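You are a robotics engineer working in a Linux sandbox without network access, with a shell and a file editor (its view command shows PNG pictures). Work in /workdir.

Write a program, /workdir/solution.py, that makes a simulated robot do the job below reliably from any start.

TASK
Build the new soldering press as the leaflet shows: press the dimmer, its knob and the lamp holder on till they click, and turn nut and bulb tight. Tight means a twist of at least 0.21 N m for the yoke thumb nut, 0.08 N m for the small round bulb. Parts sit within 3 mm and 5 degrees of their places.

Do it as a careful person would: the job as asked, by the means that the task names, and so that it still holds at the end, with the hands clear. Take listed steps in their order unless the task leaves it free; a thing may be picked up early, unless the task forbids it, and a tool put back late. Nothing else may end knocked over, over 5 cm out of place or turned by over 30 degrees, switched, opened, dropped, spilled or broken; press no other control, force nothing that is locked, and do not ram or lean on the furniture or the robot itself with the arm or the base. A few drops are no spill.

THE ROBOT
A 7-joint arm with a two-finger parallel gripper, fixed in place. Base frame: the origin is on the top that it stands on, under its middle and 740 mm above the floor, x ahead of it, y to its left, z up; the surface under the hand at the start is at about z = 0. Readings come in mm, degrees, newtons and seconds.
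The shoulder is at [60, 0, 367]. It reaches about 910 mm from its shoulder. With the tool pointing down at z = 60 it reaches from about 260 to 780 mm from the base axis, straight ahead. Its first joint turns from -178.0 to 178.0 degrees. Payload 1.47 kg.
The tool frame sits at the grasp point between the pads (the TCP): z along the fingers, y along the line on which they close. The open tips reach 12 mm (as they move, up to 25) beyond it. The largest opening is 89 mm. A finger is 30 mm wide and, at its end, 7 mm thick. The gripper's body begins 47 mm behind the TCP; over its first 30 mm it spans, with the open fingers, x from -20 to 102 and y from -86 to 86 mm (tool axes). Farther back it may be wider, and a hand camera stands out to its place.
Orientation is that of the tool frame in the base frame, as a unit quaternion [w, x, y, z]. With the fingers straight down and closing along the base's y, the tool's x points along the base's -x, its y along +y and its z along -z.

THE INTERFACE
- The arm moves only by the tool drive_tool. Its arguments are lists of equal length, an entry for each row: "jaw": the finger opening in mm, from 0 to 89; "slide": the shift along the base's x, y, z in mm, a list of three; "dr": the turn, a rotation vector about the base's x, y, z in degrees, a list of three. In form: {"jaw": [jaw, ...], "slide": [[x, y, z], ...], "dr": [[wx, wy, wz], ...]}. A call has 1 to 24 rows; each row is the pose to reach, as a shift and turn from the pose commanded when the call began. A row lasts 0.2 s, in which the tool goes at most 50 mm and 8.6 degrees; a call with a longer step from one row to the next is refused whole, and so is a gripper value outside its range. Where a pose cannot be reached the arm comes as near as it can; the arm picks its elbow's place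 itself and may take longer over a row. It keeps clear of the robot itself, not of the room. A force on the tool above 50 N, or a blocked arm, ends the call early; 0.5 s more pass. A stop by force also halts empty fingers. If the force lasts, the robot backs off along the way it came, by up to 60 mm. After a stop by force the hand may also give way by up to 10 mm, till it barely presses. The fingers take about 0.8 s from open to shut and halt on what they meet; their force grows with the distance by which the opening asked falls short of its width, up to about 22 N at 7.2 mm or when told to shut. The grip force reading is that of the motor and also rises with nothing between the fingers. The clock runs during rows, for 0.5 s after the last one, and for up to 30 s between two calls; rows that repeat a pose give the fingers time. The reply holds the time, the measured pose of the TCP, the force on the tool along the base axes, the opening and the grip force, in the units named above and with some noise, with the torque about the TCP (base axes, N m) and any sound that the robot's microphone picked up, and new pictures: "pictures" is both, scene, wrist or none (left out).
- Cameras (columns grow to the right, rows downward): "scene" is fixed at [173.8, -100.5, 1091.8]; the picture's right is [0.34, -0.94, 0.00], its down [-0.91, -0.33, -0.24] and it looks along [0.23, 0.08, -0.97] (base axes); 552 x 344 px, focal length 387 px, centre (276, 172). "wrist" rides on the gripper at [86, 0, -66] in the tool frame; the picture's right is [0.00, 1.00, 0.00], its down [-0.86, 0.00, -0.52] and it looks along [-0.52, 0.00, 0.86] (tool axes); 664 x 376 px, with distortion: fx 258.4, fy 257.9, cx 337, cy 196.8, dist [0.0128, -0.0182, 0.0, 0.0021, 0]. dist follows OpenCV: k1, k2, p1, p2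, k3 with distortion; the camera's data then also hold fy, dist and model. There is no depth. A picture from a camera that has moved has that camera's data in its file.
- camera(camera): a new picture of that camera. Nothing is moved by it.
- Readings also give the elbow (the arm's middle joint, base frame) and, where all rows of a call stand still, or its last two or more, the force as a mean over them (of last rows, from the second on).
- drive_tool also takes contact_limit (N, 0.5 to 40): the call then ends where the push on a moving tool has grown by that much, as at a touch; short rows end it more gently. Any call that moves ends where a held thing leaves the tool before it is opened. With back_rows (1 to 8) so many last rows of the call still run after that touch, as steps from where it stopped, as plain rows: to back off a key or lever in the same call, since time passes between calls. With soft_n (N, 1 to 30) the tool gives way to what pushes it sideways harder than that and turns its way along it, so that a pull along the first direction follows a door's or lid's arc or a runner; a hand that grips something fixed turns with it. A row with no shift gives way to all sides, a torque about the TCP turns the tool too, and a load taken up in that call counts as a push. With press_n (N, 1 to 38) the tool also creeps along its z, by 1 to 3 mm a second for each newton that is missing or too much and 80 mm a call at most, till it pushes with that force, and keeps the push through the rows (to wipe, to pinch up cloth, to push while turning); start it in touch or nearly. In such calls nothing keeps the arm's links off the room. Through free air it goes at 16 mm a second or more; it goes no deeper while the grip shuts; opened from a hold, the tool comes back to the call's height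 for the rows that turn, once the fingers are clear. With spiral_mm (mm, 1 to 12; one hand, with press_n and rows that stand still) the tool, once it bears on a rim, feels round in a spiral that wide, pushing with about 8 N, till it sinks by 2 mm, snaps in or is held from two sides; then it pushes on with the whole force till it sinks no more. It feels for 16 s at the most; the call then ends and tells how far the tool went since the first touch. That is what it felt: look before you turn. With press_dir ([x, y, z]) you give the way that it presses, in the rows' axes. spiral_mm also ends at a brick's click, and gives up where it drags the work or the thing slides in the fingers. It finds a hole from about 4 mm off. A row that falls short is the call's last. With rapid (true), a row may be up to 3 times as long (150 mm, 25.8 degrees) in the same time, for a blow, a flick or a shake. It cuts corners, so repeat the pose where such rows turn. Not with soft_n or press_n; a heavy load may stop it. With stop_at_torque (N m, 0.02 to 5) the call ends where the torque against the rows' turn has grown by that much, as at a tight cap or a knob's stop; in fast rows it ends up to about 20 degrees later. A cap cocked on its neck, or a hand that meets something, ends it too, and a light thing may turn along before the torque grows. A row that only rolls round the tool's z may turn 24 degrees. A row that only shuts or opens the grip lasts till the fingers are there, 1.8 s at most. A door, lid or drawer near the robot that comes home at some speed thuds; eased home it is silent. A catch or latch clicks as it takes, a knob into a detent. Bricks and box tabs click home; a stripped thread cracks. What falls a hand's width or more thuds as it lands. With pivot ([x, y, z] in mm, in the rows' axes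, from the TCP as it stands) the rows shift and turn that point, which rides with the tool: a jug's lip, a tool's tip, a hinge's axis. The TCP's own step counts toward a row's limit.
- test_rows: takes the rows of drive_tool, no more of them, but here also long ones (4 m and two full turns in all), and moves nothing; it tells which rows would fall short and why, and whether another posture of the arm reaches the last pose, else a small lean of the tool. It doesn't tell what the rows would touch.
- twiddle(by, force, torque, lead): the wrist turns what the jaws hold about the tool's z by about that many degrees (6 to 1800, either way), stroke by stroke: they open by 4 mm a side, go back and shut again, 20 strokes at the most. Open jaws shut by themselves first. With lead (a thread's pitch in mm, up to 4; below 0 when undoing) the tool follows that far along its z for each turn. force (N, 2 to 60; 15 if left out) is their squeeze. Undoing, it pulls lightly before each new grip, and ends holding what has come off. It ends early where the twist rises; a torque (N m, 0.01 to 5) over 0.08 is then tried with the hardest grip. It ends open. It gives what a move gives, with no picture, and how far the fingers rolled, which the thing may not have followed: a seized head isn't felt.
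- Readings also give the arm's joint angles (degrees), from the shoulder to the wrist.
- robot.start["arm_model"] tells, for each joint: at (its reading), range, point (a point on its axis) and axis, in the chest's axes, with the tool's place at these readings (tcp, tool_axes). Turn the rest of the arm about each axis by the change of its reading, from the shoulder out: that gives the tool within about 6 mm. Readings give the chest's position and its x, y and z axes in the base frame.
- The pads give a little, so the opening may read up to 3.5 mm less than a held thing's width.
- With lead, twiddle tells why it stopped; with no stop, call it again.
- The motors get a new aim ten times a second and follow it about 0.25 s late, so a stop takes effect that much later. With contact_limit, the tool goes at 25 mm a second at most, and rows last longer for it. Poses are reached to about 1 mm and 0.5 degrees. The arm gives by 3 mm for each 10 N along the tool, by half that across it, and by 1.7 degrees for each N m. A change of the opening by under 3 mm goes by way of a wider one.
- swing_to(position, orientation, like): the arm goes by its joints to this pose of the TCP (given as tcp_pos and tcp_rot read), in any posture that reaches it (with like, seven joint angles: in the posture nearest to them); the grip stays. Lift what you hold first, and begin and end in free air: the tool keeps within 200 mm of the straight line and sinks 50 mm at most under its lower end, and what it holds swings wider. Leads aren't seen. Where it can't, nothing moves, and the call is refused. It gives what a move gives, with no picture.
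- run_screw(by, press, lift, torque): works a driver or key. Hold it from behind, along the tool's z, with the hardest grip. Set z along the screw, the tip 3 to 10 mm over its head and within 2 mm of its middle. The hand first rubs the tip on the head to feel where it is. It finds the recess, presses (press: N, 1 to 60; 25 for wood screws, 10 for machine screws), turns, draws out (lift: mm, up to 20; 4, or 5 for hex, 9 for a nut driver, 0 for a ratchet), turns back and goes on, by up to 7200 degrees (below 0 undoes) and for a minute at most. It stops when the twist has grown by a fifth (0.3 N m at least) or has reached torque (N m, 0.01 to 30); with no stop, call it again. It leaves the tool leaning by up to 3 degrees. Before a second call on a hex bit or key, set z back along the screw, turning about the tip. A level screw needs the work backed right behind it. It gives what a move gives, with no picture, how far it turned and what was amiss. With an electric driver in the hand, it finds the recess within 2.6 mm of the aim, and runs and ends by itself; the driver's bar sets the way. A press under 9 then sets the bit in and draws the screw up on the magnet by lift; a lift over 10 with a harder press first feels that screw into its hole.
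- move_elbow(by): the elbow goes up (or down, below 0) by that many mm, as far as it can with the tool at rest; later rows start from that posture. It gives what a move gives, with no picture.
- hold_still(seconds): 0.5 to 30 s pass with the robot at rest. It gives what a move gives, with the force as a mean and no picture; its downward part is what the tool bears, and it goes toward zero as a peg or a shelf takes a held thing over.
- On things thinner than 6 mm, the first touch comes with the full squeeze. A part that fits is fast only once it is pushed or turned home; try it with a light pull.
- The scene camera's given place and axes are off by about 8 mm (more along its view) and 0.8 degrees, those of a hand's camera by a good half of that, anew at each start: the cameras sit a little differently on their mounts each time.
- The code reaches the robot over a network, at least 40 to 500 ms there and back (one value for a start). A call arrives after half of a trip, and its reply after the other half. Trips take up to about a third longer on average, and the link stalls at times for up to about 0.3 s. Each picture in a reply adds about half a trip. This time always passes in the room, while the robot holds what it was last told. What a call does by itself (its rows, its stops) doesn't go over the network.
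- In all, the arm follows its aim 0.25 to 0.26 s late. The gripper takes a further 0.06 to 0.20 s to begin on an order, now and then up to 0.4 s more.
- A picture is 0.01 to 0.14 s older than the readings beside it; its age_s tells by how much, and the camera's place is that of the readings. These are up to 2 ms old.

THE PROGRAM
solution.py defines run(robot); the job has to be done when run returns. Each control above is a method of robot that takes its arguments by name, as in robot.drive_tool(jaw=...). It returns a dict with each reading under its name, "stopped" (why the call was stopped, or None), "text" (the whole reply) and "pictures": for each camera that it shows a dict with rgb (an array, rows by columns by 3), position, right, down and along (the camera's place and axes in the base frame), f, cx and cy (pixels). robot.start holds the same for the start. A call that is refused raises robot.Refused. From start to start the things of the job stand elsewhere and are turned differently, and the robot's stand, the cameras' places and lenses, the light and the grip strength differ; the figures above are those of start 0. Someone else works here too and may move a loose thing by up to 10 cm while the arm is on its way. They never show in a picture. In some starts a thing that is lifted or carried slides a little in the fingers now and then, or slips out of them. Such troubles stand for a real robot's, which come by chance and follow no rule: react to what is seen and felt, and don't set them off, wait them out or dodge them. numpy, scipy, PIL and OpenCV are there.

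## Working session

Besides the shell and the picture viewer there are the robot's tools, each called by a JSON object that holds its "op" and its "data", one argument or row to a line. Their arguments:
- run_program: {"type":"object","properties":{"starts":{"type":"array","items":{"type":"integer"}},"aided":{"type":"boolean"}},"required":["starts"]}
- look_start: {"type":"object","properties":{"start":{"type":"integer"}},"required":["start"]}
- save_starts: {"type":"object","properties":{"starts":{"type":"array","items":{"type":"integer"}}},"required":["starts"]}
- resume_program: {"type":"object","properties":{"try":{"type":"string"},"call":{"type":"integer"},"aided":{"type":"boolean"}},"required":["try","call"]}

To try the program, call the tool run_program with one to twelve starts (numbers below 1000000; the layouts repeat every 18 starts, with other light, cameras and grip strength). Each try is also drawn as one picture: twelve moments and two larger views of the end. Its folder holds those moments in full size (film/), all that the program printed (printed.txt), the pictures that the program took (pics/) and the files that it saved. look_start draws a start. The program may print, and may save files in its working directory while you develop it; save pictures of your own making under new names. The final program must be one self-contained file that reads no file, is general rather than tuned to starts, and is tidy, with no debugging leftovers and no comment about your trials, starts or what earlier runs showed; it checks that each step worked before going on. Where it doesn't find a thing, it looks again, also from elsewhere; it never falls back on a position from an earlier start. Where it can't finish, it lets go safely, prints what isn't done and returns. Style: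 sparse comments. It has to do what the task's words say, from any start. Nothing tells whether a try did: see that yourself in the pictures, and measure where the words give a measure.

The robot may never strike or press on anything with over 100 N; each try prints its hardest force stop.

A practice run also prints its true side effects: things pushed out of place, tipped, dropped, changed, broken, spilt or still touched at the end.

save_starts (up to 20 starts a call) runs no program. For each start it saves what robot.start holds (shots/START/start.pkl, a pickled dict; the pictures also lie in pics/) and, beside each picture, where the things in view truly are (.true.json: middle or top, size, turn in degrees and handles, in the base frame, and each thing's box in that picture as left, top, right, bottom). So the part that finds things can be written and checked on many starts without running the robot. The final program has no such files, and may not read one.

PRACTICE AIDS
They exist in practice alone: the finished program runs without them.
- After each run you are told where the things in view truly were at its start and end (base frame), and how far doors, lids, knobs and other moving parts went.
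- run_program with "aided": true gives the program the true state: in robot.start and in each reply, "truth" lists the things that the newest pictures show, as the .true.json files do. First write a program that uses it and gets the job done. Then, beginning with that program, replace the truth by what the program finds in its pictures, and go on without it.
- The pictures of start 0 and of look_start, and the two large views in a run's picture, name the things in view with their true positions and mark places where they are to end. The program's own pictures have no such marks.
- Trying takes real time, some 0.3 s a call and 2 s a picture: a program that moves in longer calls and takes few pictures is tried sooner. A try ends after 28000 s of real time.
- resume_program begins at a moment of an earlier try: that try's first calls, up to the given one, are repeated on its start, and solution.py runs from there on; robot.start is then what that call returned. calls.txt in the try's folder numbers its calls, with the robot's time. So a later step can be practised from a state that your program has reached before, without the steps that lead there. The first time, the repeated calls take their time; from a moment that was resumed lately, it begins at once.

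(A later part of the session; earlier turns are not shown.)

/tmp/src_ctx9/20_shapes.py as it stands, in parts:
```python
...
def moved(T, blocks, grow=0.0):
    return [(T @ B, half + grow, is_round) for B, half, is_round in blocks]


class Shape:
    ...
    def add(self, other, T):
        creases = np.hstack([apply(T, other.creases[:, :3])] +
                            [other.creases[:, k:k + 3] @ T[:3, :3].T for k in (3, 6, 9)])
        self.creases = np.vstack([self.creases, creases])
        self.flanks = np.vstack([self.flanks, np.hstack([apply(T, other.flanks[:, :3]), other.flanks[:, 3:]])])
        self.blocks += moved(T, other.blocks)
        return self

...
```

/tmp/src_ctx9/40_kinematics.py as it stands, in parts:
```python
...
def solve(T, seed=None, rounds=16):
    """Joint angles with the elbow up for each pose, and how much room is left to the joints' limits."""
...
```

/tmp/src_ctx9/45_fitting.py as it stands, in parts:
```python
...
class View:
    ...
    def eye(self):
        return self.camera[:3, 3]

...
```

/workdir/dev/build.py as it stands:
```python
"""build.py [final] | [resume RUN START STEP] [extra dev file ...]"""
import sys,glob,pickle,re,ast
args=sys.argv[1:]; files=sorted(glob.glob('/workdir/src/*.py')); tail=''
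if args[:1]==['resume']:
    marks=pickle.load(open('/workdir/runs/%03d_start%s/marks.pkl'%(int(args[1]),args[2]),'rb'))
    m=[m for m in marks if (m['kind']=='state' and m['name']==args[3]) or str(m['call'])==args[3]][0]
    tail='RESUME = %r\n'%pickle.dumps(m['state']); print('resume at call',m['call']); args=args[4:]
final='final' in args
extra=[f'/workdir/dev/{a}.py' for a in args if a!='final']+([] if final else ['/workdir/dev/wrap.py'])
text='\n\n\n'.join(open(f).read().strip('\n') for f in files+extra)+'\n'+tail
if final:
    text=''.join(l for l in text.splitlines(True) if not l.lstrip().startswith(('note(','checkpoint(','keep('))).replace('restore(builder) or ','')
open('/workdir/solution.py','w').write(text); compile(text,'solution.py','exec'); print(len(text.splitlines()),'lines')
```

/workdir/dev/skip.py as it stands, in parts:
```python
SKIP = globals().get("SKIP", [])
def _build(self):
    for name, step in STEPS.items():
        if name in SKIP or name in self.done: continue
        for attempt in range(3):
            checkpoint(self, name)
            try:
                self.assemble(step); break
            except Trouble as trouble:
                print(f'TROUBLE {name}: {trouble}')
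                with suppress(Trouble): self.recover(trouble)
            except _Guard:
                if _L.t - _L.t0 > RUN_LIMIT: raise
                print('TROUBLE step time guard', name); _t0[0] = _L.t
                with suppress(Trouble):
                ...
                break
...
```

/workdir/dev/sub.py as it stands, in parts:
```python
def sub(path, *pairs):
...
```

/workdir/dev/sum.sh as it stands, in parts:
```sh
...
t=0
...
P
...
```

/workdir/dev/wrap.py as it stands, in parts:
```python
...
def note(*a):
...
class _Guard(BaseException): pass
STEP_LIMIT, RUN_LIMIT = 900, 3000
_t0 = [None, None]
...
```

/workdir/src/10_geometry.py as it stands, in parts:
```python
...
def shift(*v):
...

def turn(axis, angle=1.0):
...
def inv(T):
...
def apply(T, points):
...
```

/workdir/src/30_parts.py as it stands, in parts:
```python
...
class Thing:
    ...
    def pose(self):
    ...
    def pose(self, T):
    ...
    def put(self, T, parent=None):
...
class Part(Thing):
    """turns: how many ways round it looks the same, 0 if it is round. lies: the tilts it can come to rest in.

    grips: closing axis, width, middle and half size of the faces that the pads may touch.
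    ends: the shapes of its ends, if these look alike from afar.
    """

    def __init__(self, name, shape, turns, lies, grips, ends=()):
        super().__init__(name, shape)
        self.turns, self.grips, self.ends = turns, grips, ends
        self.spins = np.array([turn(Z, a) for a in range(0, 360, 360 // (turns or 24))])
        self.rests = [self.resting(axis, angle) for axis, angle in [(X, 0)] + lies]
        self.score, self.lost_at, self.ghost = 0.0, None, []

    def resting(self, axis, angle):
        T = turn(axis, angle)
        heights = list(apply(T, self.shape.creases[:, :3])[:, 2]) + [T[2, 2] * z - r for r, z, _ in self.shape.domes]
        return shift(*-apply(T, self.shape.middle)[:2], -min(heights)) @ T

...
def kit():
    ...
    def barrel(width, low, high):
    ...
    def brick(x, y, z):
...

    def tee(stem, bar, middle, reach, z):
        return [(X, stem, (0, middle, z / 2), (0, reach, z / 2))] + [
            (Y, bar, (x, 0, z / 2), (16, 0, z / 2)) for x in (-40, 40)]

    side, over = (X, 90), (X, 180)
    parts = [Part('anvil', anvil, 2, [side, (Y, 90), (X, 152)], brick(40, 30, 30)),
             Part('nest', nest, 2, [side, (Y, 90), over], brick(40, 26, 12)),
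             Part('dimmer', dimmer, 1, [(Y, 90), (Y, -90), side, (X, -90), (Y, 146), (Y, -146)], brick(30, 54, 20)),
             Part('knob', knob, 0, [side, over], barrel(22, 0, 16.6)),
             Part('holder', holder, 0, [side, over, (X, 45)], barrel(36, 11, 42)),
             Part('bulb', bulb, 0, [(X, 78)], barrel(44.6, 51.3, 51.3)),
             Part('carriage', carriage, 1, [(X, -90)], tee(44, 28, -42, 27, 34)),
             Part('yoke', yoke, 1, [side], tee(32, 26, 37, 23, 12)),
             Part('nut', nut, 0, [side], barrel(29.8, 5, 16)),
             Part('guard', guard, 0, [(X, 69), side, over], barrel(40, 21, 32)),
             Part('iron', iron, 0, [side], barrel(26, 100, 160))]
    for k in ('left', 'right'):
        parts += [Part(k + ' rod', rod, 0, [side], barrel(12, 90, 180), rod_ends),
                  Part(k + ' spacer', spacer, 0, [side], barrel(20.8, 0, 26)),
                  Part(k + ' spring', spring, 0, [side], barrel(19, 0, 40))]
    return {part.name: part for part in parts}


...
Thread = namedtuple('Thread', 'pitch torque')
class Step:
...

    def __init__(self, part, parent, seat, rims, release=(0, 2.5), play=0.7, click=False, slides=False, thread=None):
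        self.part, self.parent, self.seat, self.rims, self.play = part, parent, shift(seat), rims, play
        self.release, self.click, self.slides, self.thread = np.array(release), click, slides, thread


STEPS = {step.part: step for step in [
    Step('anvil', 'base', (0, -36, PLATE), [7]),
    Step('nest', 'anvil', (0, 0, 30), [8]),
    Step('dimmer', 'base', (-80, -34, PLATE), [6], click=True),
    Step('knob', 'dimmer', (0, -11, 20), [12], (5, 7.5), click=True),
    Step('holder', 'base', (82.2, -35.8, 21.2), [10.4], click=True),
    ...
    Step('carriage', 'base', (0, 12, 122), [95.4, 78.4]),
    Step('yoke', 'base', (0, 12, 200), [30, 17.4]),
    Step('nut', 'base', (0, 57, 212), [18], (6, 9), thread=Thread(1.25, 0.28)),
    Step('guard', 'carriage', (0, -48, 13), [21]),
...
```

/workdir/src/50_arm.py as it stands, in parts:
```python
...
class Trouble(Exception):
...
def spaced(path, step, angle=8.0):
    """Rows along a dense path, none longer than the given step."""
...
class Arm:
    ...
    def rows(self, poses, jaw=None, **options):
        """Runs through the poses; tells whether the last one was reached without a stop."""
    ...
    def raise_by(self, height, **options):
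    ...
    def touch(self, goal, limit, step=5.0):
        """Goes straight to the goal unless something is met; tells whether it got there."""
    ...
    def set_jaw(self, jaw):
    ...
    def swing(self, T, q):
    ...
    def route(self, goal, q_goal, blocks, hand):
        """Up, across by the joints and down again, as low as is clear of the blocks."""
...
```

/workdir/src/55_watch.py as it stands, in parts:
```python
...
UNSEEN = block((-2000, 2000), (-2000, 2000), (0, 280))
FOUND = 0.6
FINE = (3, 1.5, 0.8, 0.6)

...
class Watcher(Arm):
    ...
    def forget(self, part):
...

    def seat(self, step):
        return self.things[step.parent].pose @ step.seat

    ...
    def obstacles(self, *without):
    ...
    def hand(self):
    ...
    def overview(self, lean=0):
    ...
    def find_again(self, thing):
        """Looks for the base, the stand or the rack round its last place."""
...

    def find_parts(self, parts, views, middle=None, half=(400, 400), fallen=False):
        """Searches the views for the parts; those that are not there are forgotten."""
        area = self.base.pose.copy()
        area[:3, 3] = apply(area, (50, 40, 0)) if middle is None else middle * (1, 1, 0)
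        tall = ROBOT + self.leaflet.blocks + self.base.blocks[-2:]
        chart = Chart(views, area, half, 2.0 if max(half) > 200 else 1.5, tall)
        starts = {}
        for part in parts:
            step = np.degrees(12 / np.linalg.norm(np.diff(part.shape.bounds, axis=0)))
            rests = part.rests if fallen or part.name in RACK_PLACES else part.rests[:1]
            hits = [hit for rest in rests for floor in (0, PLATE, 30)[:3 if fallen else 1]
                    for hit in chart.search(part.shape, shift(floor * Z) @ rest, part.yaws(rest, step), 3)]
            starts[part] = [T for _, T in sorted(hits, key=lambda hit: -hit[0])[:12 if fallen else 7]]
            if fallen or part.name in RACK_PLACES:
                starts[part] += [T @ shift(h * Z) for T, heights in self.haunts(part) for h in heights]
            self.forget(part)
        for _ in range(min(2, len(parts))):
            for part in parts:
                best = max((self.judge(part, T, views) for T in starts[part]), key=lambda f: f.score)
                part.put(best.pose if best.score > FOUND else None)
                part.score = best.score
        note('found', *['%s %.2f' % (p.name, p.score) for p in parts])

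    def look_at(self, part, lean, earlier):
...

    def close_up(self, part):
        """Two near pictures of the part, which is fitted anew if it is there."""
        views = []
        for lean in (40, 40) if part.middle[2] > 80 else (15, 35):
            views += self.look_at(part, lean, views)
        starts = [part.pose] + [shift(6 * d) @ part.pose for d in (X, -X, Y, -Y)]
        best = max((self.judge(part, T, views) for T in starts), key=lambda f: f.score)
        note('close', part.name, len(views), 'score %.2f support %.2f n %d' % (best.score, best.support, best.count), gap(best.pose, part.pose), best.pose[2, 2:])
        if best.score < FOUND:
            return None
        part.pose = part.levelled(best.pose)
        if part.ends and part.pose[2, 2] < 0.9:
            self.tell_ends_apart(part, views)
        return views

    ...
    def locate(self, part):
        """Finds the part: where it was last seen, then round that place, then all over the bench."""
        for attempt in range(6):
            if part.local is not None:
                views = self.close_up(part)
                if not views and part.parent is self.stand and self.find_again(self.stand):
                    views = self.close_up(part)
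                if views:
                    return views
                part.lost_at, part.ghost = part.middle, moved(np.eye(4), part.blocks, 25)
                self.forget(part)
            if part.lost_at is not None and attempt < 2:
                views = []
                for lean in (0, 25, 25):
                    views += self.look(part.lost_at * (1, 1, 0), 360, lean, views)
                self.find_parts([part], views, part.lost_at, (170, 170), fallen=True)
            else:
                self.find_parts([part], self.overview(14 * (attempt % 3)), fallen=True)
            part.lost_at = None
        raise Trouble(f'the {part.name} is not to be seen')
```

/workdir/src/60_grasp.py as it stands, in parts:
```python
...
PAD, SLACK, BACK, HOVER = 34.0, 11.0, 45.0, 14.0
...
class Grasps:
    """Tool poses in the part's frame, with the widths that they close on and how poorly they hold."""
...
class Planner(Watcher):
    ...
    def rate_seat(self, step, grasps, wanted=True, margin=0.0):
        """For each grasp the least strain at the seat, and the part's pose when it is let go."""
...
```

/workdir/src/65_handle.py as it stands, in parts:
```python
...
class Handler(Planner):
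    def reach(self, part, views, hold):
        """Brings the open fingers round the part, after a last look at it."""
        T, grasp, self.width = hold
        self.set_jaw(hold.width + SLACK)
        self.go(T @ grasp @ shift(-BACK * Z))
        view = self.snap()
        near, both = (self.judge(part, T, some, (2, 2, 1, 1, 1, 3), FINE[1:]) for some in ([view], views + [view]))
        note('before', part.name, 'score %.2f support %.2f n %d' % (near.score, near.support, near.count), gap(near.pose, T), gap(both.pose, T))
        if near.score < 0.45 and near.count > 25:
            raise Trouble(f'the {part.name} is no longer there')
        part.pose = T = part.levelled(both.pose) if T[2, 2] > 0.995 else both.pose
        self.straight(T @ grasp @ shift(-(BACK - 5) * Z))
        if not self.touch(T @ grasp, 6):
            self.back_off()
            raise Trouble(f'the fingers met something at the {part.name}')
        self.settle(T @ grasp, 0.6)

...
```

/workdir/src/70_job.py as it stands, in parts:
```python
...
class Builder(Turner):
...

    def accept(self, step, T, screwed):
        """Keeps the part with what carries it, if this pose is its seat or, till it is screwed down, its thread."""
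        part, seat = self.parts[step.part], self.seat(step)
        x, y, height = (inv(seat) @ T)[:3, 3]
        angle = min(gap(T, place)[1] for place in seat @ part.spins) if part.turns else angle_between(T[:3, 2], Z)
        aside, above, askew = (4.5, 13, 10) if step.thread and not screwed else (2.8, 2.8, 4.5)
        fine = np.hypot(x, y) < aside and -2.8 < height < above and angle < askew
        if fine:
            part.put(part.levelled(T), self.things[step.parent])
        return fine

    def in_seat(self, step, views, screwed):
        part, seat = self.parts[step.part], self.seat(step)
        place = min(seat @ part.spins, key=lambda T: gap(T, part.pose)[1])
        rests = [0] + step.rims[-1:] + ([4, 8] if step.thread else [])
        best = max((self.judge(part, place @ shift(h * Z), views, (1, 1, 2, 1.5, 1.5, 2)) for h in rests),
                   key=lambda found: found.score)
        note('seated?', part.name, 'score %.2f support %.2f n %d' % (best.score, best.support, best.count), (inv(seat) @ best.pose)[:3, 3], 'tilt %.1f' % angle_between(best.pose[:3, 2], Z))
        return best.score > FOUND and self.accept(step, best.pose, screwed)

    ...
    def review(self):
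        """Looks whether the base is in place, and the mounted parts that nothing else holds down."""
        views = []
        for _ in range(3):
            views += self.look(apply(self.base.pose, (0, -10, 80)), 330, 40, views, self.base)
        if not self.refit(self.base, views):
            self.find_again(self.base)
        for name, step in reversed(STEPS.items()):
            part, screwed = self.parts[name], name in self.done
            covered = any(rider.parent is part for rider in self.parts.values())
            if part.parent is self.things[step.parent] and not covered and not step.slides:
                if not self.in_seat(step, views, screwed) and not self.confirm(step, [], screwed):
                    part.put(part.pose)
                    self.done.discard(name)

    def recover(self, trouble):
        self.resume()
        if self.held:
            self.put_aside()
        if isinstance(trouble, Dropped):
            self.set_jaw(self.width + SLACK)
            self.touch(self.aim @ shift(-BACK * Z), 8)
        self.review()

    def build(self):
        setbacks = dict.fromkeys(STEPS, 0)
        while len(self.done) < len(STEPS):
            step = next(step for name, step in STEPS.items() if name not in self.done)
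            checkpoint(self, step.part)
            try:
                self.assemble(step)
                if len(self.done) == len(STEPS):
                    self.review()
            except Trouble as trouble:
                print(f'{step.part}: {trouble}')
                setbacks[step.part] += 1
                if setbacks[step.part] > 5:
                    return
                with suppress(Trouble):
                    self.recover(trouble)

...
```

```bash
cd /workdir; cat > /tmp/p.py <<'E'
exec(open('/workdir/dev/sub.py').read())
sub('src/30_parts.py',
('''    ends: the shapes of its ends, if these look alike from afar.
    """

    def __init__(self, name, shape, turns, lies, grips, ends=()):
        super().__init__(name, shape)
        self.turns, self.grips, self.ends = turns, grips, ends
''','''    least: the score from which it counts as seen; thin and pale parts score more by chance.
    ends: the shapes of its ends, if these look alike from afar.
    """

    def __init__(self, name, shape, turns, lies, grips, least=0.45, ends=()):
        super().__init__(name, shape)
        self.turns, self.grips, self.least, self.ends = turns, grips, least, ends
'''),
("self.score, self.lost_at, self.ghost = 0.0, None, []","self.lost_at, self.ghost = None, []"),
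("""[(Y, 90), (Y, -90), side, (X, -90), (Y, 146), (Y, -146)], brick(30, 54, 20)),""","""[(Y, 90), (Y, -90), side, (X, -90), (Y, 146), (Y, -146)], brick(30, 54, 20),
                  0.6),"""),
("tee(44, 28, -42, 27, 34))","tee(44, 28, -42, 27, 34), 0.6)"),
("tee(32, 26, 37, 23, 12))","tee(32, 26, 37, 23, 12), 0.6)"),
("barrel(26, 100, 160))","barrel(26, 100, 160), 0.6)"),
("barrel(12, 90, 180), rod_ends)","barrel(12, 90, 180), 0.58, rod_ends)"),
("barrel(20.8, 0, 26))","barrel(20.8, 0, 26), 0.55)"),
("barrel(19, 0, 40))","barrel(19, 0, 40), 0.6)"),
('''def __init__(self, part, parent, seat, rims, release=(0, 2.5), play=0.7, click=False, slides=False, thread=None):
''','''def __init__(self, part, parent, seat, rims, release=(0, 2.5), play=0.7, click=False, slides=False, thread=None,
                 covers=None):
'''),
('''        self.release, self.click, self.slides, self.thread = np.array(release), click, slides, thread
''','''        self.release, self.click, self.slides, self.thread = np.array(release), click, slides, thread
        self.covers = covers or parent
'''),
("[30, 17.4]),","[30, 17.4], covers='carriage'),"),
("thread=Thread(1.25, 0.28)),","thread=Thread(1.25, 0.28), covers='yoke'),"))
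sub('src/55_watch.py',
("FOUND = 0.6\n",""),
('''    def seat(self, step):''','''    def lose(self, part):
        """Has the part searched for round its last place, which the hand keeps off till then."""
        part.lost_at, part.ghost = part.middle, moved(np.eye(4), part.blocks, 25)
        self.forget(part)

    def seat(self, step):'''),
("half=(400, 400), fallen=False):","half=(400, 400), fallen=False, doubt=0.1):"),
('''                part.put(best.pose if best.score > FOUND else None)
                part.score = best.score
        note('found', *['%s %.2f' % (p.name, p.score) for p in parts])
''','''                part.put(best.pose if best.score > part.least + doubt else None)
                note('found', part.name, '%.2f' % best.score, best.pose[:3, 3], best.pose[2, 2:3] * 10)
'''),
("def close_up(self, part):","def close_up(self, part, doubt):"),
('''        starts = [part.pose] + [shift(6 * d) @ part.pose for d in (X, -X, Y, -Y)]
''','''        starts = [shift(6 * d) @ part.pose for d in (0 * X, X, -X, Y, -Y)]
        starts += [part.pose @ turn(Z, 180)] * (part.turns == 1)
'''),
("if best.score < FOUND:","if best.score < part.least + doubt:"),
('''        for attempt in range(6):
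            if part.local is not None:
                views = self.close_up(part)
                if not views and part.parent is self.stand and self.find_again(self.stand):
                    views = self.close_up(part)
                if views:
                    return views
                part.lost_at, part.ghost = part.middle, moved(np.eye(4), part.blocks, 25)
                self.forget(part)
''','''        for attempt, doubt in enumerate((0.1, 0.1, 0.05, 0, 0, 0)):
            if part.local is not None:
                views = self.close_up(part, doubt)
                if not views and part.parent is self.stand and self.find_again(self.stand):
                    views = self.close_up(part, doubt)
                if views:
                    return views
                self.lose(part)
'''),
("(170, 170), fallen=True)","(170, 170), fallen=True, doubt=doubt)"),
("self.overview(14 * (attempt % 3)), fallen=True)","self.overview(14 * (attempt % 3)), fallen=True, doubt=doubt)"))
sub('src/65_handle.py',("if near.score < 0.45 and near.count > 25:","if near.score < 0.7 * part.least and near.count > 35:"))
sub('src/70_job.py',
("x, y, height = (inv(seat) @ T)[:3, 3]","x, y, height = apply(inv(seat) @ T, part.shape.middle) - part.shape.middle"),
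("best.score > FOUND and","best.score > part.least and"),
("covered = any(rider.parent is part for rider in self.parts.values())","covered = any(STEPS[other].covers == name for other in self.parts if self.mounted(other))"),
("if part.parent is self.things[step.parent] and not covered and not step.slides:","if self.mounted(name) and not covered and not step.slides:"),
('''    def accept(self, step, T, screwed):''','''    def mounted(self, name):
        return self.parts[name].parent is self.things[STEPS[name].parent]

    def accept(self, step, T, screwed):'''),
('''    def recover(self, trouble):
''','''    def recover(self, part, trouble):
'''),
('''            self.touch(self.aim @ shift(-BACK * Z), 8)
''','''            self.touch(self.aim @ shift(-BACK * Z), 8)
        elif part.local is not None and part.parent is None:
            self.lose(part)
'''),
("self.recover(trouble)","self.recover(self.parts[step.part], trouble)"))
sub('dev/skip.py',("self.recover(trouble)","self.recover(self.parts[name], trouble)"))
E
python /tmp/p.py; grep -n "FOUND\|\.score" src/*.py | grep -v "found.score\|best.score\|f.score\|near.score"; grep -n "def middle\|def bounds" -A4 src/20_shapes.py
```

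```text
62:    def bounds(self):
63-        points = np.vstack([self.creases[:, :3]] + [apply(T, CORNERS * half) for T, half, _ in self.blocks])
64-        return np.array([points.min(0), points.max(0)])
65-
66-    @property
67:    def middle(self):
68-        return self.bounds.mean(0)
69-
70-    @cached_property
71-    def balls(self):
```

```bash
cd /workdir; cat > dev/inject.py <<'E'
import os as _o
_rng = np.random.default_rng(int.from_bytes(_o.urandom(4), 'little'))
DROP_P = globals().get('DROP_P', {})
_seen = set()
_take = Builder.take
def _take2(self, part, views, hold):
    _take(self, part, views, hold)
    if part.name not in _seen:
        _seen.add(part.name)
        if _rng.random() < DROP_P.get(part.name.split()[-1], 0.25):
            step = STEPS[part.name]
            try:
                cost, where = self.rate_seat(step, Grasps([self.grasp], [self.width], [0]))
                if not np.isfinite(cost[0]): raise Trouble()
                spin = inv(self.seat(step)) @ where[0]; spin[2, 3] = step.rims[0]
                goal = shift(HOVER * Z) @ self.seat(step) @ spin @ self.grasp
                up, across, q_mid, down = self.route(goal, solve(goal)[0][0], self.obstacles(), self.hand())
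                if _rng.random() < 0.6:
                    k = _rng.integers(1, len(up) + 1); self.rows(spaced(up[:k] + [up[k - 1]], 35))
                else:
                    self.rows(spaced(up + [up[-1]], 35)); k = _rng.integers(0, len(across) - 1)
                    if k: self.swing(across[k], q_mid[k])
            except Dropped: raise
            except Trouble: self.raise_by(_rng.uniform(0, 80))
            note('drag INJECTED DROP', part.name, (self.tool @ inv(self.grasp))[:3, 3], 'in base', apply(inv(self.base.pose), (self.tool @ inv(self.grasp))[:3, 3]))
            self.rows([self.aim] * 6, self.width + 10)
            self.set_jaw(0)
Builder.take = _take2
E
sed -i 's/^STEP_LIMIT, RUN_LIMIT = 900, 3000/STEP_LIMIT, RUN_LIMIT = 900, 3300/' dev/wrap.py
python dev/build.py inject
```

```text
2295 lines
```

{"op": "run_program", "data": {
  "starts": [29,30,32,33,34,35]
}}

```text
start 29: the program ran to its end; ended at 1846 s after 1205 calls; force stops 0; side effects: none; picture: runs/033_start29/film.png
truly, at the start (base frame, mm): pegged anvil middle [442.0, 15.0, 19.0], turned -165.0 degrees; plug nest middle [181.0, 209.0, 6.0], turned -171.0 degrees; guide rod middle [701.0, 396.0, 103.0], turned -139.0 degrees; nylon spacer middle [619.0, 490.0, 43.0], turned -139.0 degrees; return spring middle [658.0, 445.0, 50.0], turned -139.0 degrees; guide rod middle [658.0, 359.0, 103.0], turned -139.0 degrees; nylon spacer middle [576.0, 453.0, 43.0], turned -139.0 degrees; return spring middle [616.0, 408.0, 50.0], turned -139.0 degrees; pine carriage middle [663.0, 161.0, 17.0], turned -134.0 degrees; top yoke middle [571.0, 36.0, 6.0], turned -175.0 degrees; heat guard middle [337.0, 89.0, 16.0], turned -128.0 degrees; press iron middle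 [729.0, 321.0, 138.0], turned -139.0 degrees; yoke thumb nut middle [366.0, 282.0, 8.0], turned -78.0 degrees; dimmer unit middle [413.0, 345.0, 16.0], turned 0.0 degrees; heat knob middle [409.0, 55.0, 9.0], turned -138.0 degrees; plug-in lamp holder middle [517.0, 1.0, 18.0], turned 7.0 degrees
truly, at the end (base frame, mm): pegged anvil middle [487.0, 227.0, 39.0], turned -135.0 degrees; plug nest middle [486.0, 226.0, 56.0], turned -133.0 degrees; guide rod middle [551.0, 223.0, 119.0], turned 134.0 degrees; nylon spacer middle [619.0, 490.0, 43.0], turned -139.0 degrees; return spring middle [658.0, 445.0, 50.0], turned -139.0 degrees; guide rod middle [480.0, 299.0, 23.0], turned -39.0 degrees; nylon spacer middle [576.0, 453.0, 43.0], turned -139.0 degrees; return spring middle [616.0, 408.0, 50.0], turned -139.0 degrees; pine carriage middle [663.0, 161.0, 17.0], turned -134.0 degrees; top yoke middle [571.0, 36.0, 6.0], turned -175.0 degrees; heat guard middle [337.0, 89.0, 16.0], turned -128.0 degrees; press iron middle [729.0, 321.0, 138.0], turned -139.0 degrees; yoke thumb nut middle [366.0, 282.0, 8.0], turned -78.0 degrees; dimmer unit middle [538.0, 278.0, 45.0], turned -115.0 degrees; heat knob middle [526.0, 269.0, 54.0], turned 145.0 degrees; plug-in lamp holder middle [429.0, 169.0, 43.0], turned 148.0 degrees
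wall 1412 cpu 317 calls 1206
                                          ^^^^^^^^^^^^^^^^^^^^^^^^^^
<run_path>._Guard: TIME GUARD

start 30: the program ran to its end; ended at 1603 s after 1061 calls; force stops 0; side effects: none; picture: runs/033_start30/film.png
truly, at the start (base frame, mm): pegged anvil middle [277.0, -183.0, 19.0], turned 61.0 degrees; plug nest middle [509.0, 103.0, 6.0], turned -14.0 degrees; guide rod middle [338.0, 152.0, 103.0], turned -36.0 degrees; nylon spacer middle [265.0, 50.0, 43.0], turned -36.0 degrees; return spring middle [300.0, 99.0, 50.0], turned -36.0 degrees; guide rod middle [384.0, 119.0, 103.0], turned -36.0 degrees; nylon spacer middle [311.0, 17.0, 43.0], turned -36.0 degrees; return spring middle [346.0, 66.0, 50.0], turned -36.0 degrees; pine carriage middle [609.0, 6.0, 17.0], turned 160.0 degrees; top yoke middle [440.0, -260.0, 6.0], turned 127.0 degrees; heat guard middle [677.0, -70.0, 16.0], turned 131.0 degrees; press iron middle [405.0, 196.0, 138.0], turned -36.0 degrees; yoke thumb nut middle [377.0, -177.0, 8.0], turned 147.0 degrees; dimmer unit middle [495.0, -377.0, 16.0], turned -116.0 degrees; heat knob middle [583.0, -245.0, 9.0], turned 30.0 degrees; plug-in lamp holder middle [634.0, -146.0, 21.0], turned -28.0 degrees
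truly, at the end (base frame, mm): pegged anvil middle [445.0, -114.0, 39.0], turned -45.0 degrees; plug nest middle [445.0, -114.0, 56.0], turned -45.0 degrees; guide rod middle [449.0, -50.0, 119.0], turned 15.0 degrees; nylon spacer middle [449.0, -50.0, 69.0], turned -67.0 degrees; return spring middle [449.0, -51.0, 102.0], turned -135.0 degrees; guide rod middle [508.0, -109.0, 119.0], turned -60.0 degrees; nylon spacer middle [509.0, -109.0, 69.0], turned -90.0 degrees; return spring middle [508.0, -109.0, 102.0], turned -60.0 degrees; pine carriage middle [459.0, -100.0, 138.0], turned -45.0 degrees; top yoke middle [496.0, -63.0, 206.0], turned -45.0 degrees; heat guard middle [677.0, -70.0, 16.0], turned 131.0 degrees; press iron middle [405.0, 196.0, 138.0], turned -36.0 degrees; yoke thumb nut middle [511.0, -48.0, 220.0], turned -176.0 degrees; dimmer unit middle [390.0, -56.0, 36.0], turned -45.0 degrees; heat knob middle [382.0, -64.0, 49.0], turned -2.0 degrees; plug-in lamp holder middle [503.0, -172.0, 43.0], turned 7.0 degrees
wall 1188 cpu 150 calls 1062
08 support 0.05 n 99 (0.4 0.4) (0.2 0.5)
nut: the nut is no longer there
Not done: nut, guard, iron

start 32: the program ran to its end; ended at 1776 s after 1126 calls; force stops 0; side effects: none; picture: runs/033_start32/film.png
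truly, at the start (base frame, mm): pegged anvil middle [533.0, -467.0, 19.0], turned -73.0 degrees; plug nest middle [598.0, -293.0, 6.0], turned -1.0 degrees; guide rod middle [343.0, 91.0, 103.0], turned -61.0 degrees; nylon spacer middle [234.0, 30.0, 43.0], turned -61.0 degrees; return spring middle [286.0, 59.0, 50.0], turned -61.0 degrees; guide rod middle [370.0, 42.0, 103.0], turned -61.0 degrees; nylon spacer middle [261.0, -19.0, 43.0], turned -61.0 degrees; return spring middle [314.0, 10.0, 50.0], turned -61.0 degrees; pine carriage middle [528.0, 16.0, 17.0], turned -45.0 degrees; top yoke middle [614.0, -90.0, 6.0], turned -34.0 degrees; heat guard middle [649.0, -352.0, 16.0], turned -110.0 degrees; press iron middle [422.0, 103.0, 138.0], turned -61.0 degrees; yoke thumb nut middle [608.0, -423.0, 8.0], turned -99.0 degrees; dimmer unit middle [349.0, -293.0, 16.0], turned -3.0 degrees; heat knob middle [684.0, -171.0, 9.0], turned -45.0 degrees; plug-in lamp holder middle [583.0, -516.0, 18.0], turned 50.0 degrees
truly, at the end (base frame, mm): pegged anvil middle [445.0, -185.0, 39.0], turned 135.0 degrees; plug nest middle [444.0, -185.0, 56.0], turned -45.0 degrees; guide rod middle [449.0, -120.0, 119.0], turned 4.0 degrees; nylon spacer middle [449.0, -121.0, 69.0], turned 135.0 degrees; return spring middle [449.0, -120.0, 102.0], turned 120.0 degrees; guide rod middle [508.0, -180.0, 119.0], turned 103.0 degrees; nylon spacer middle [509.0, -180.0, 69.0], turned -90.0 degrees; return spring middle [508.0, -180.0, 102.0], turned -151.0 degrees; pine carriage middle [458.0, -169.0, 138.0], turned -46.0 degrees; top yoke middle [495.0, -133.0, 206.0], turned -48.0 degrees; heat guard middle [443.0, -183.0, 151.0], turned 64.0 degrees; press iron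 middle [443.0, -183.0, 175.0], turned -127.0 degrees; yoke thumb nut middle [511.0, -119.0, 220.0], turned 7.0 degrees; dimmer unit middle [390.0, -127.0, 36.0], turned -45.0 degrees; heat knob middle [382.0, -134.0, 49.0], turned 148.0 degrees; plug-in lamp holder middle [503.0, -242.0, 43.0], turned 151.0 degrees
wall 1471 cpu 155 calls 1127
.7
1122/1770s seated? nest score 0.72 support 0.53 n 264 [0.4 0.1 0.0] tilt 0.6
The press is built.

start 33: the program ran to its end; ended at 1327 s after 945 calls; force stops 0; side effects: none; picture: runs/033_start33/film.png
truly, at the start (base frame, mm): pegged anvil middle [364.0, -77.0, 19.0], turned 167.0 degrees; plug nest middle [238.0, -170.0, 6.0], turned -54.0 degrees; guide rod middle [716.0, -348.0, 103.0], turned 180.0 degrees; nylon spacer middle [717.0, -223.0, 43.0], turned 180.0 degrees; return spring middle [717.0, -283.0, 50.0], turned 180.0 degrees; guide rod middle [660.0, -348.0, 103.0], turned 180.0 degrees; nylon spacer middle [661.0, -223.0, 43.0], turned 180.0 degrees; return spring middle [661.0, -283.0, 50.0], turned 180.0 degrees; pine carriage middle [551.0, -411.0, 17.0], turned -177.0 degrees; top yoke middle [410.0, -439.0, 6.0], turned -103.0 degrees; heat guard middle [221.0, -282.0, 24.0], turned -176.0 degrees; press iron middle [688.0, -423.0, 138.0], turned 180.0 degrees; yoke thumb nut middle [350.0, -159.0, 8.0], turned 23.0 degrees; dimmer unit middle [296.0, -301.0, 16.0], turned 3.0 degrees; heat knob middle [307.0, -473.0, 9.0], turned 173.0 degrees; plug-in lamp holder middle [276.0, -392.0, 21.0], turned -152.0 degrees
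truly, at the end (base frame, mm): pegged anvil middle [456.0, -234.0, 39.0], turned 0.0 degrees; plug nest middle [456.0, -233.0, 56.0], turned 0.0 degrees; guide rod middle [487.0, -371.0, 23.0], turned 132.0 degrees; nylon spacer middle [717.0, -223.0, 43.0], turned 180.0 degrees; return spring middle [717.0, -283.0, 50.0], turned 180.0 degrees; guide rod middle [660.0, -348.0, 103.0], turned 180.0 degrees; nylon spacer middle [661.0, -223.0, 43.0], turned 180.0 degrees; return spring middle [661.0, -283.0, 50.0], turned 180.0 degrees; pine carriage middle [551.0, -411.0, 17.0], turned -177.0 degrees; top yoke middle [410.0, -439.0, 6.0], turned -103.0 degrees; heat guard middle [221.0, -282.0, 24.0], turned -176.0 degrees; press iron middle [688.0, -423.0, 138.0], turned 180.0 degrees; yoke thumb nut middle [350.0, -159.0, 8.0], turned 23.0 degrees; dimmer unit middle [535.0, -236.0, 36.0], turned -180.0 degrees; heat knob middle [535.0, -225.0, 49.0], turned 130.0 degrees; plug-in lamp holder middle [373.0, -234.0, 43.0], turned 21.0 degrees
wall 924 cpu 170 calls 946
, right rod, left spacer, right spacer, left spring, right spring, carriage, yoke, nut, guard, iron

start 34: the program ran to its end; ended at 1347 s after 923 calls; force stops 0; side effects: none; picture: runs/033_start34/film.png
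truly, at the start (base frame, mm): pegged anvil middle [372.0, -73.0, 19.0], turned 12.0 degrees; plug nest middle [462.0, -464.0, 6.0], turned -108.0 degrees; guide rod middle [742.0, -264.0, 103.0], turned -179.0 degrees; nylon spacer middle [738.0, -139.0, 43.0], turned -179.0 degrees; return spring middle [740.0, -199.0, 50.0], turned -179.0 degrees; guide rod middle [686.0, -265.0, 103.0], turned -179.0 degrees; nylon spacer middle [683.0, -140.0, 43.0], turned -179.0 degrees; return spring middle [684.0, -200.0, 50.0], turned -179.0 degrees; pine carriage middle [568.0, -430.0, 17.0], turned 85.0 degrees; top yoke middle [380.0, -431.0, 6.0], turned -87.0 degrees; heat guard middle [271.0, -51.0, 16.0], turned 60.0 degrees; press iron middle [716.0, -340.0, 138.0], turned -179.0 degrees; yoke thumb nut middle [298.0, -467.0, 8.0], turned 69.0 degrees; dimmer unit middle [129.0, -549.0, 16.0], turned -19.0 degrees; heat knob middle [281.0, -382.0, 9.0], turned 105.0 degrees; plug-in lamp holder middle [134.0, -399.0, 21.0], turned 49.0 degrees
truly, at the end (base frame, mm): pegged anvil middle [455.0, -230.0, 35.0], turned 180.0 degrees; plug nest middle [455.0, -233.0, 56.0], turned 0.0 degrees; guide rod middle [742.0, -264.0, 103.0], turned -179.0 degrees; nylon spacer middle [738.0, -139.0, 43.0], turned -179.0 degrees; return spring middle [740.0, -199.0, 50.0], turned -179.0 degrees; guide rod middle [686.0, -265.0, 103.0], turned -179.0 degrees; nylon spacer middle [683.0, -140.0, 43.0], turned -179.0 degrees; return spring middle [684.0, -200.0, 50.0], turned -179.0 degrees; pine carriage middle [568.0, -430.0, 17.0], turned 85.0 degrees; top yoke middle [380.0, -431.0, 6.0], turned -87.0 degrees; press iron middle [716.0, -340.0, 138.0], turned -179.0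 degrees; yoke thumb nut middle [298.0, -467.0, 8.0], turned 69.0 degrees; dimmer unit middle [535.0, -236.0, 36.0], turned -180.0 degrees; heat knob middle [490.0, -210.0, 31.0], turned -178.0 degrees; plug-in lamp holder middle [134.0, -399.0, 21.0], turned 49.0 degrees; small round bulb middle [169.0, -228.0, 37.0], turned 9.0 degrees
wall 924 cpu 174 calls 924
                                          ^^^^^^^^^^^^^^^^^^^^^^^^^^
<run_path>._Guard: TIME GUARD

start 35: the program ran to its end; ended at 1699 s after 1245 calls; force stops 0; side effects: none; picture: runs/033_start35/film.png
truly, at the start (base frame, mm): pegged anvil middle [365.0, -209.0, 19.0], turned -49.0 degrees; plug nest middle [667.0, -151.0, 6.0], turned 154.0 degrees; guide rod middle [386.0, 142.0, 103.0], turned -44.0 degrees; nylon spacer middle [299.0, 52.0, 43.0], turned -44.0 degrees; return spring middle [341.0, 95.0, 50.0], turned -44.0 degrees; guide rod middle [426.0, 103.0, 103.0], turned -44.0 degrees; nylon spacer middle [339.0, 13.0, 43.0], turned -44.0 degrees; return spring middle [381.0, 56.0, 50.0], turned -44.0 degrees; pine carriage middle [540.0, 84.0, 17.0], turned -132.0 degrees; top yoke middle [647.0, -29.0, 6.0], turned -144.0 degrees; heat guard middle [653.0, -368.0, 19.0], turned -112.0 degrees; press iron middle [458.0, 176.0, 138.0], turned -44.0 degrees; yoke thumb nut middle [450.0, -296.0, 8.0], turned -133.0 degrees; dimmer unit middle [611.0, -187.0, 16.0], turned -53.0 degrees; heat knob middle [556.0, -232.0, 9.0], turned 135.0 degrees; plug-in lamp holder middle [590.0, -286.0, 21.0], turned -99.0 degrees
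truly, at the end (base frame, mm): pegged anvil middle [442.0, -116.0, 35.0], turned 135.0 degrees; plug nest middle [445.0, -114.0, 56.0], turned 135.0 degrees; guide rod middle [449.0, -50.0, 119.0], turned 76.0 degrees; return spring middle [341.0, 95.0, 50.0], turned -44.0 degrees; guide rod middle [508.0, -110.0, 119.0], turned -29.0 degrees; nylon spacer middle [339.0, 13.0, 43.0], turned -44.0 degrees; return spring middle [381.0, 56.0, 50.0], turned -44.0 degrees; pine carriage middle [540.0, 84.0, 17.0], turned -132.0 degrees; top yoke middle [647.0, -29.0, 6.0], turned -144.0 degrees; heat guard middle [653.0, -368.0, 19.0], turned -112.0 degrees; press iron middle [458.0, 176.0, 138.0], turned -44.0 degrees; yoke thumb nut middle [450.0, -296.0, 8.0], turned -133.0 degrees; dimmer unit middle [390.0, -56.0, 36.0], turned -45.0 degrees; heat knob middle [382.0, -64.0, 49.0], turned 68.0 degrees; plug-in lamp holder middle [503.0, -172.0, 43.0], turned 140.0 degrees; small round bulb middle [503.0, -172.0, 80.0], turned 141.0 degrees
wall 1305 cpu 265 calls 1246
en
Not done: left spacer, right spacer, left spring, right spring, carriage, yoke, nut, guard, iron
```

```bash
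cd /workdir; bash dev/sum.sh 33 | grep -v "HEARD thud\|held thing left\|slipped out\|^   \[[0-9]*\]  " | cut -c1-330
```

```text
--- runs/033_start29
anvil 49s, anvil 169s, nest 45s, dimmer 46s, knob 51s, knob 72s, holder 78s, holder 72s, bulb 217s, left rod 80s p7, right rod 52s, right rod 146s, right rod 255s, right rod 442s POP1
   53/93s drag INJECTED DROP anvil [452.2 35.3 220.8] in base [159.9 75.0 220.8]
   100/161s drag [-43.1 101.2 -0.0] [0.8 -0.9 -5.2] [-0.1 -0.1 0.2]
   101/166s dragged [-42.8 100.9 -15.3] [-0.3 -0.8 -0.1]
   269/404s drag INJECTED DROP knob [459.4 109.0 233.3] in base [102.8 27.9 233.2]
   376/555s drag INJECTED DROP holder [350.6 -72.4 85.2] in base [308.2 79.0 85.1]
   670/975s drag INJECTED DROP right rod [580.4 247.5 274.5] in base [-80.2 15.5 274.7]
   762/1111s ends 4 5.6 5.3
   [1128] right rod: the right rod is no longer there
   821/1202s ends 4 4.8 4.5
   929/1360s ends 4 5.2 5.6
   [1360] right rod: the right rod is out of reach
   1024/1519s ends 4 5.3 3.3
   1047/1568s ends 4 7.5 5.1
   1056/1594s drag [-109.6 -9.6 -0.0] [0.2 -0.1 -12.1] [0.1 0.0 0.8]
   1057/1599s dragged [-101.4 -7.1 -31.5] [10.1 3.4 3.3]
   1144/1738s ends 4 4.9 3.6
   [1838] Traceback (most recent call last):
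   [1838] <run_path>._Guard: TIME GUARD
   [1838] 
--- runs/033_start30
anvil 52s, nest 71s, dimmer 54s, knob 83s, holder 49s, bulb 233s POP1, left rod 54s, right rod 48s, left spacer 48s, left spacer 70s, right spacer 64s, left spring 65s, right spring 62s, carriage 73s, yoke 59s, nut 50s, nut 107s, nut 53s, nut 119s, nut 84s, nut 39s
   507/733s drag INJECTED DROP left spacer [422.7 -1.7 222.4] in base [-95.0 27.0 222.5]
   779/1173s drag INJECTED DROP nut [374.6 -176.9 67.5] in base [-4.2 -130.7 67.9]
   [1279] nut: the nut is not in its seat
   [1340] nut: the nut is no longer there
   [1461] nut: the nut is not in its seat
   [1537] nut: the nut is not in its seat
   [1598] nut: the nut is no longer there
   [1598] Not done: nut, guard, iron
--- runs/033_start32
anvil 48s, anvil 58s, anvil 83s, nest 41s, dimmer 42s, knob 56s, holder 82s, holder 66s, bulb 216s POP1, left rod 58s, right rod 40s, right rod 75s, left spacer 55s p5, right spacer 66s, left spring 71s, right spring 61s, carriage 51s, carriage 68s, yoke 60s, nut 227s, guard 51s, iron 53s, iron 84s
   55/89s drag INJECTED DROP anvil [532.3 -465.7 88.0] in base [260.6 -172.8 88.0]
   590/830s drag INJECTED DROP right rod [370.5 42.1 57.9] in base [-213.1 71.9 58.5]
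   1048/1661s drag INJECTED DROP iron [424.5 97.1 266.2] in base [-213.7 148.7 266.7]
   [1770] The press is built.
--- runs/033_start33
anvil 48s, anvil 53s, nest 40s, nest 61s, dimmer 52s, knob 57s, holder 48s, holder 127s, bulb 351s POP3, left rod 57s, left rod 96s, left rod 115s, left rod 74s, left rod 46s, left rod 25s
   55/100s drag INJECTED DROP anvil [412.5 -138.3 61.0] in base [42.6 -132.2 61.0]
   130/194s drag INJECTED DROP nest [259.2 -182.2 62.0] in base [196.8 -87.0 62.6]
   283/412s drag INJECTED DROP holder [275.1 -394.7 168.7] in base [179.4 124.2 169.2]
   322/469s drag [-37.7 103.3 -0.0] [0.0 -0.9 -6.2] [-0.4 -0.2 1.4]
   323/474s dragged [-37.2 103.4 -30.0] [0.8 0.8 -0.1]
   674/944s drag INJECTED DROP left rod [535.5 -304.6 216.6] in base [-81.0 34.7 217.1]
   747/1043s ends 4 9.1 7.3
   [1043] left rod: the left rod is out of reach
   824/1159s ends 4 9.4 6.8
   [1159] left rod: the left rod is out of reach
   877/1234s ends 4 9.0 5.6
   [1234] left rod: the left rod is out of reach
   912/1281s ends 4 8.6 6.4
   [1281] left rod: the left rod is out of reach
   942/1320s ends 4 9.3 7.9
   [1320] left rod: the left rod is out of reach
   [1320] Not done: left rod, right rod, left spacer, right spacer, left spring, right spring, carriage, yoke, nut, guard, iron
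--- runs/033_start34
anvil 54s, anvil 82s p10, nest 55s, nest 70s, dimmer 50s, dimmer 67s, knob 44s, knob 275s, knob 265s, knob 273s, knob 41s
   67/105s drag INJECTED DROP anvil [374.5 26.3 18.2] in base [80.9 -296.7 18.2]
   164/241s drag INJECTED DROP nest [462.4 -465.0 18.1] in base [-7.4 195.8 18.5]
   245/360s drag INJECTED DROP dimmer [220.0 -525.2 270.2] in base [234.8 256.5 270.5]
   323/472s drag INJECTED DROP knob [496.3 -267.5 271.9] in base [-41.2 -3.0 272.3]
   368/534s drag [-99.3 47.3 -0.0] [0.8 0.0 -6.0] [-0.6 0.5 0.3]
   369/539s dragged [-99.3 46.7 -31.1] [1.5 0.4 -0.2]
   402/583s drag [-99.3 47.3 -0.0] [0.8 -0.5 -6.0] [0.1 -0.4 0.1]
   403/588s dragged [-99.2 47.3 -25.8] [0.0 -1.1 -0.4]
   437/634s drag [-98.6 48.9 -0.0] [-0.6 -0.0 -5.7] [0.0 0.1 1.0]
   438/638s dragged [-99.7 49.0 -30.5] [-0.2 0.5 0.1]
   473/689s drag [-98.6 48.8 -0.0] [0.1 -0.4 -6.0] [0.1 0.3 0.6]
   474/694s dragged [-98.5 48.7 -32.4] [-0.6 -0.6 0.1]
   509/743s drag [-98.6 48.8 -0.0] [0.2 -0.1 -5.3] [-0.6 0.5 0.5]
   510/748s dragged [-99.0 49.0 -32.3] [-0.4 -0.2 0.2]
   [748] knob: the knob could not be taken the right way round
   550/804s drag [-98.6 48.8 -0.0] [0.7 0.5 -5.5] [-0.7 -0.1 0.5]
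   551/809s dragged [-98.4 48.8 -32.1] [-0.6 -0.5 -0.5]
   588/861s drag [-98.5 48.9 -0.0] [-0.3 -0.6 -5.5] [-0.5 -0.3 1.2]
   589/866s dragged [-98.6 48.6 -30.9] [0.7 0.2 -0.1]
   623/912s drag [-98.8 48.4 -0.0] [0.3 0.2 -6.3] [1.3 -0.7 0.3]
   624/917s dragged [-99.3 48.4 -25.2] [0.1 -0.4 0.3]
   659/962s drag [-99.6 46.7 -0.0] [0.6 -0.3 -6.1] [0.1 0.6 0.1]
   660/967s dragged [-99.4 46.4 -29.1] [-0.1 0.4 0.3]
   696/1014s drag [-99.2 47.4 -0.0] [-0.1 0.9 -5.9] [0.0 0.0 0.6]
   697/1019s dragged [-98.9 48.6 -24.5] [0.2 0.4 0.6]
   [1019] knob: the knob could not be taken the right way round
   732/1064s drag [-98.6 48.7 -0.0] [1.0 0.3 -6.6] [-0.7 -1.3 0.6]
   733/1069s dragged [-98.2 49.4 -26.3] [0.4 0.2 0.3]
   773/1128s drag [-98.6 48.8 -0.0] [0.3 -0.2 -5.5] [0.0 -0.3 0.0]
   774/1133s dragged [-98.1 48.9 -33.5] [0.7 0.1 -0.1]
   809/1183s drag [-98.5 48.9 -0.0] [-0.4 -0.3 -5.4] [0.1 -0.4 0.9]
   810/1188s dragged [-98.5 49.0 -32.3] [1.1 -0.5 -0.1]
   848/1237s drag [-98.6 48.9 -0.0] [-0.4 0.0 -5.1] [-0.2 -0.4 0.8]
   849/1242s dragged [-99.4 49.3 -30.5] [0.5 -0.3 0.4]
   882/1286s drag [-98.8 48.3 -0.0] [0.4 0.4 -5.4] [-0.2 0.3 0.5]
   883/1292s dragged [-99.1 48.8 -30.5] [0.3 0.0 -0.1]
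   [1292] knob: the knob could not be taken the right way round
   920/1339s drag [-98.8 48.4 -0.0] [-0.2 0.3 -5.2] [-0.8 0.3 0.9]
   921/1344s dragged [-99.0 48.7 -32.2] [-0.1 -0.3 -0.4]
   [1344] Traceback (most recent call last):
   [1344] <run_path>._Guard: TIME GUARD
   [1344] 
--- runs/033_start35
anvil 48s, anvil 144s p28, nest 46s, dimmer 53s, dimmer 61s, knob 56s, holder 74s, bulb 183s, left rod 49s, left rod 57s, right rod 44s, left spacer 41s, left spacer 135s, left spacer 152s, left spacer 161s, left spacer 168s, left spacer 157s
   52/85s drag INJECTED DROP anvil [364.9 -206.8 28.8] in base [9.8 -158.5 28.8]
   223/332s drag INJECTED DROP dimmer [610.0 -187.2 32.5] in base [169.1 28.4 32.8]
   545/755s drag INJECTED DROP left rod [446.8 -28.1 245.7] in base [-59.1 26.3 245.2]
   650/900s drag INJECTED DROP left spacer [250.1 43.7 149.1] in base [-248.7 -62.3 148.4]
   [1038] left spacer: the left spacer is not to be seen
   [1191] left spacer: the left spacer is not to be seen
   [1349] left spacer: the left spacer is not to be seen
   [1518] left spacer: the left spacer is not to be seen
   [1689] left spacer: the left spacer is not to be seen
   [1689] Not done: left spacer, right spacer, left spring, right spring, carriage, yoke, nut, guard, iron
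```

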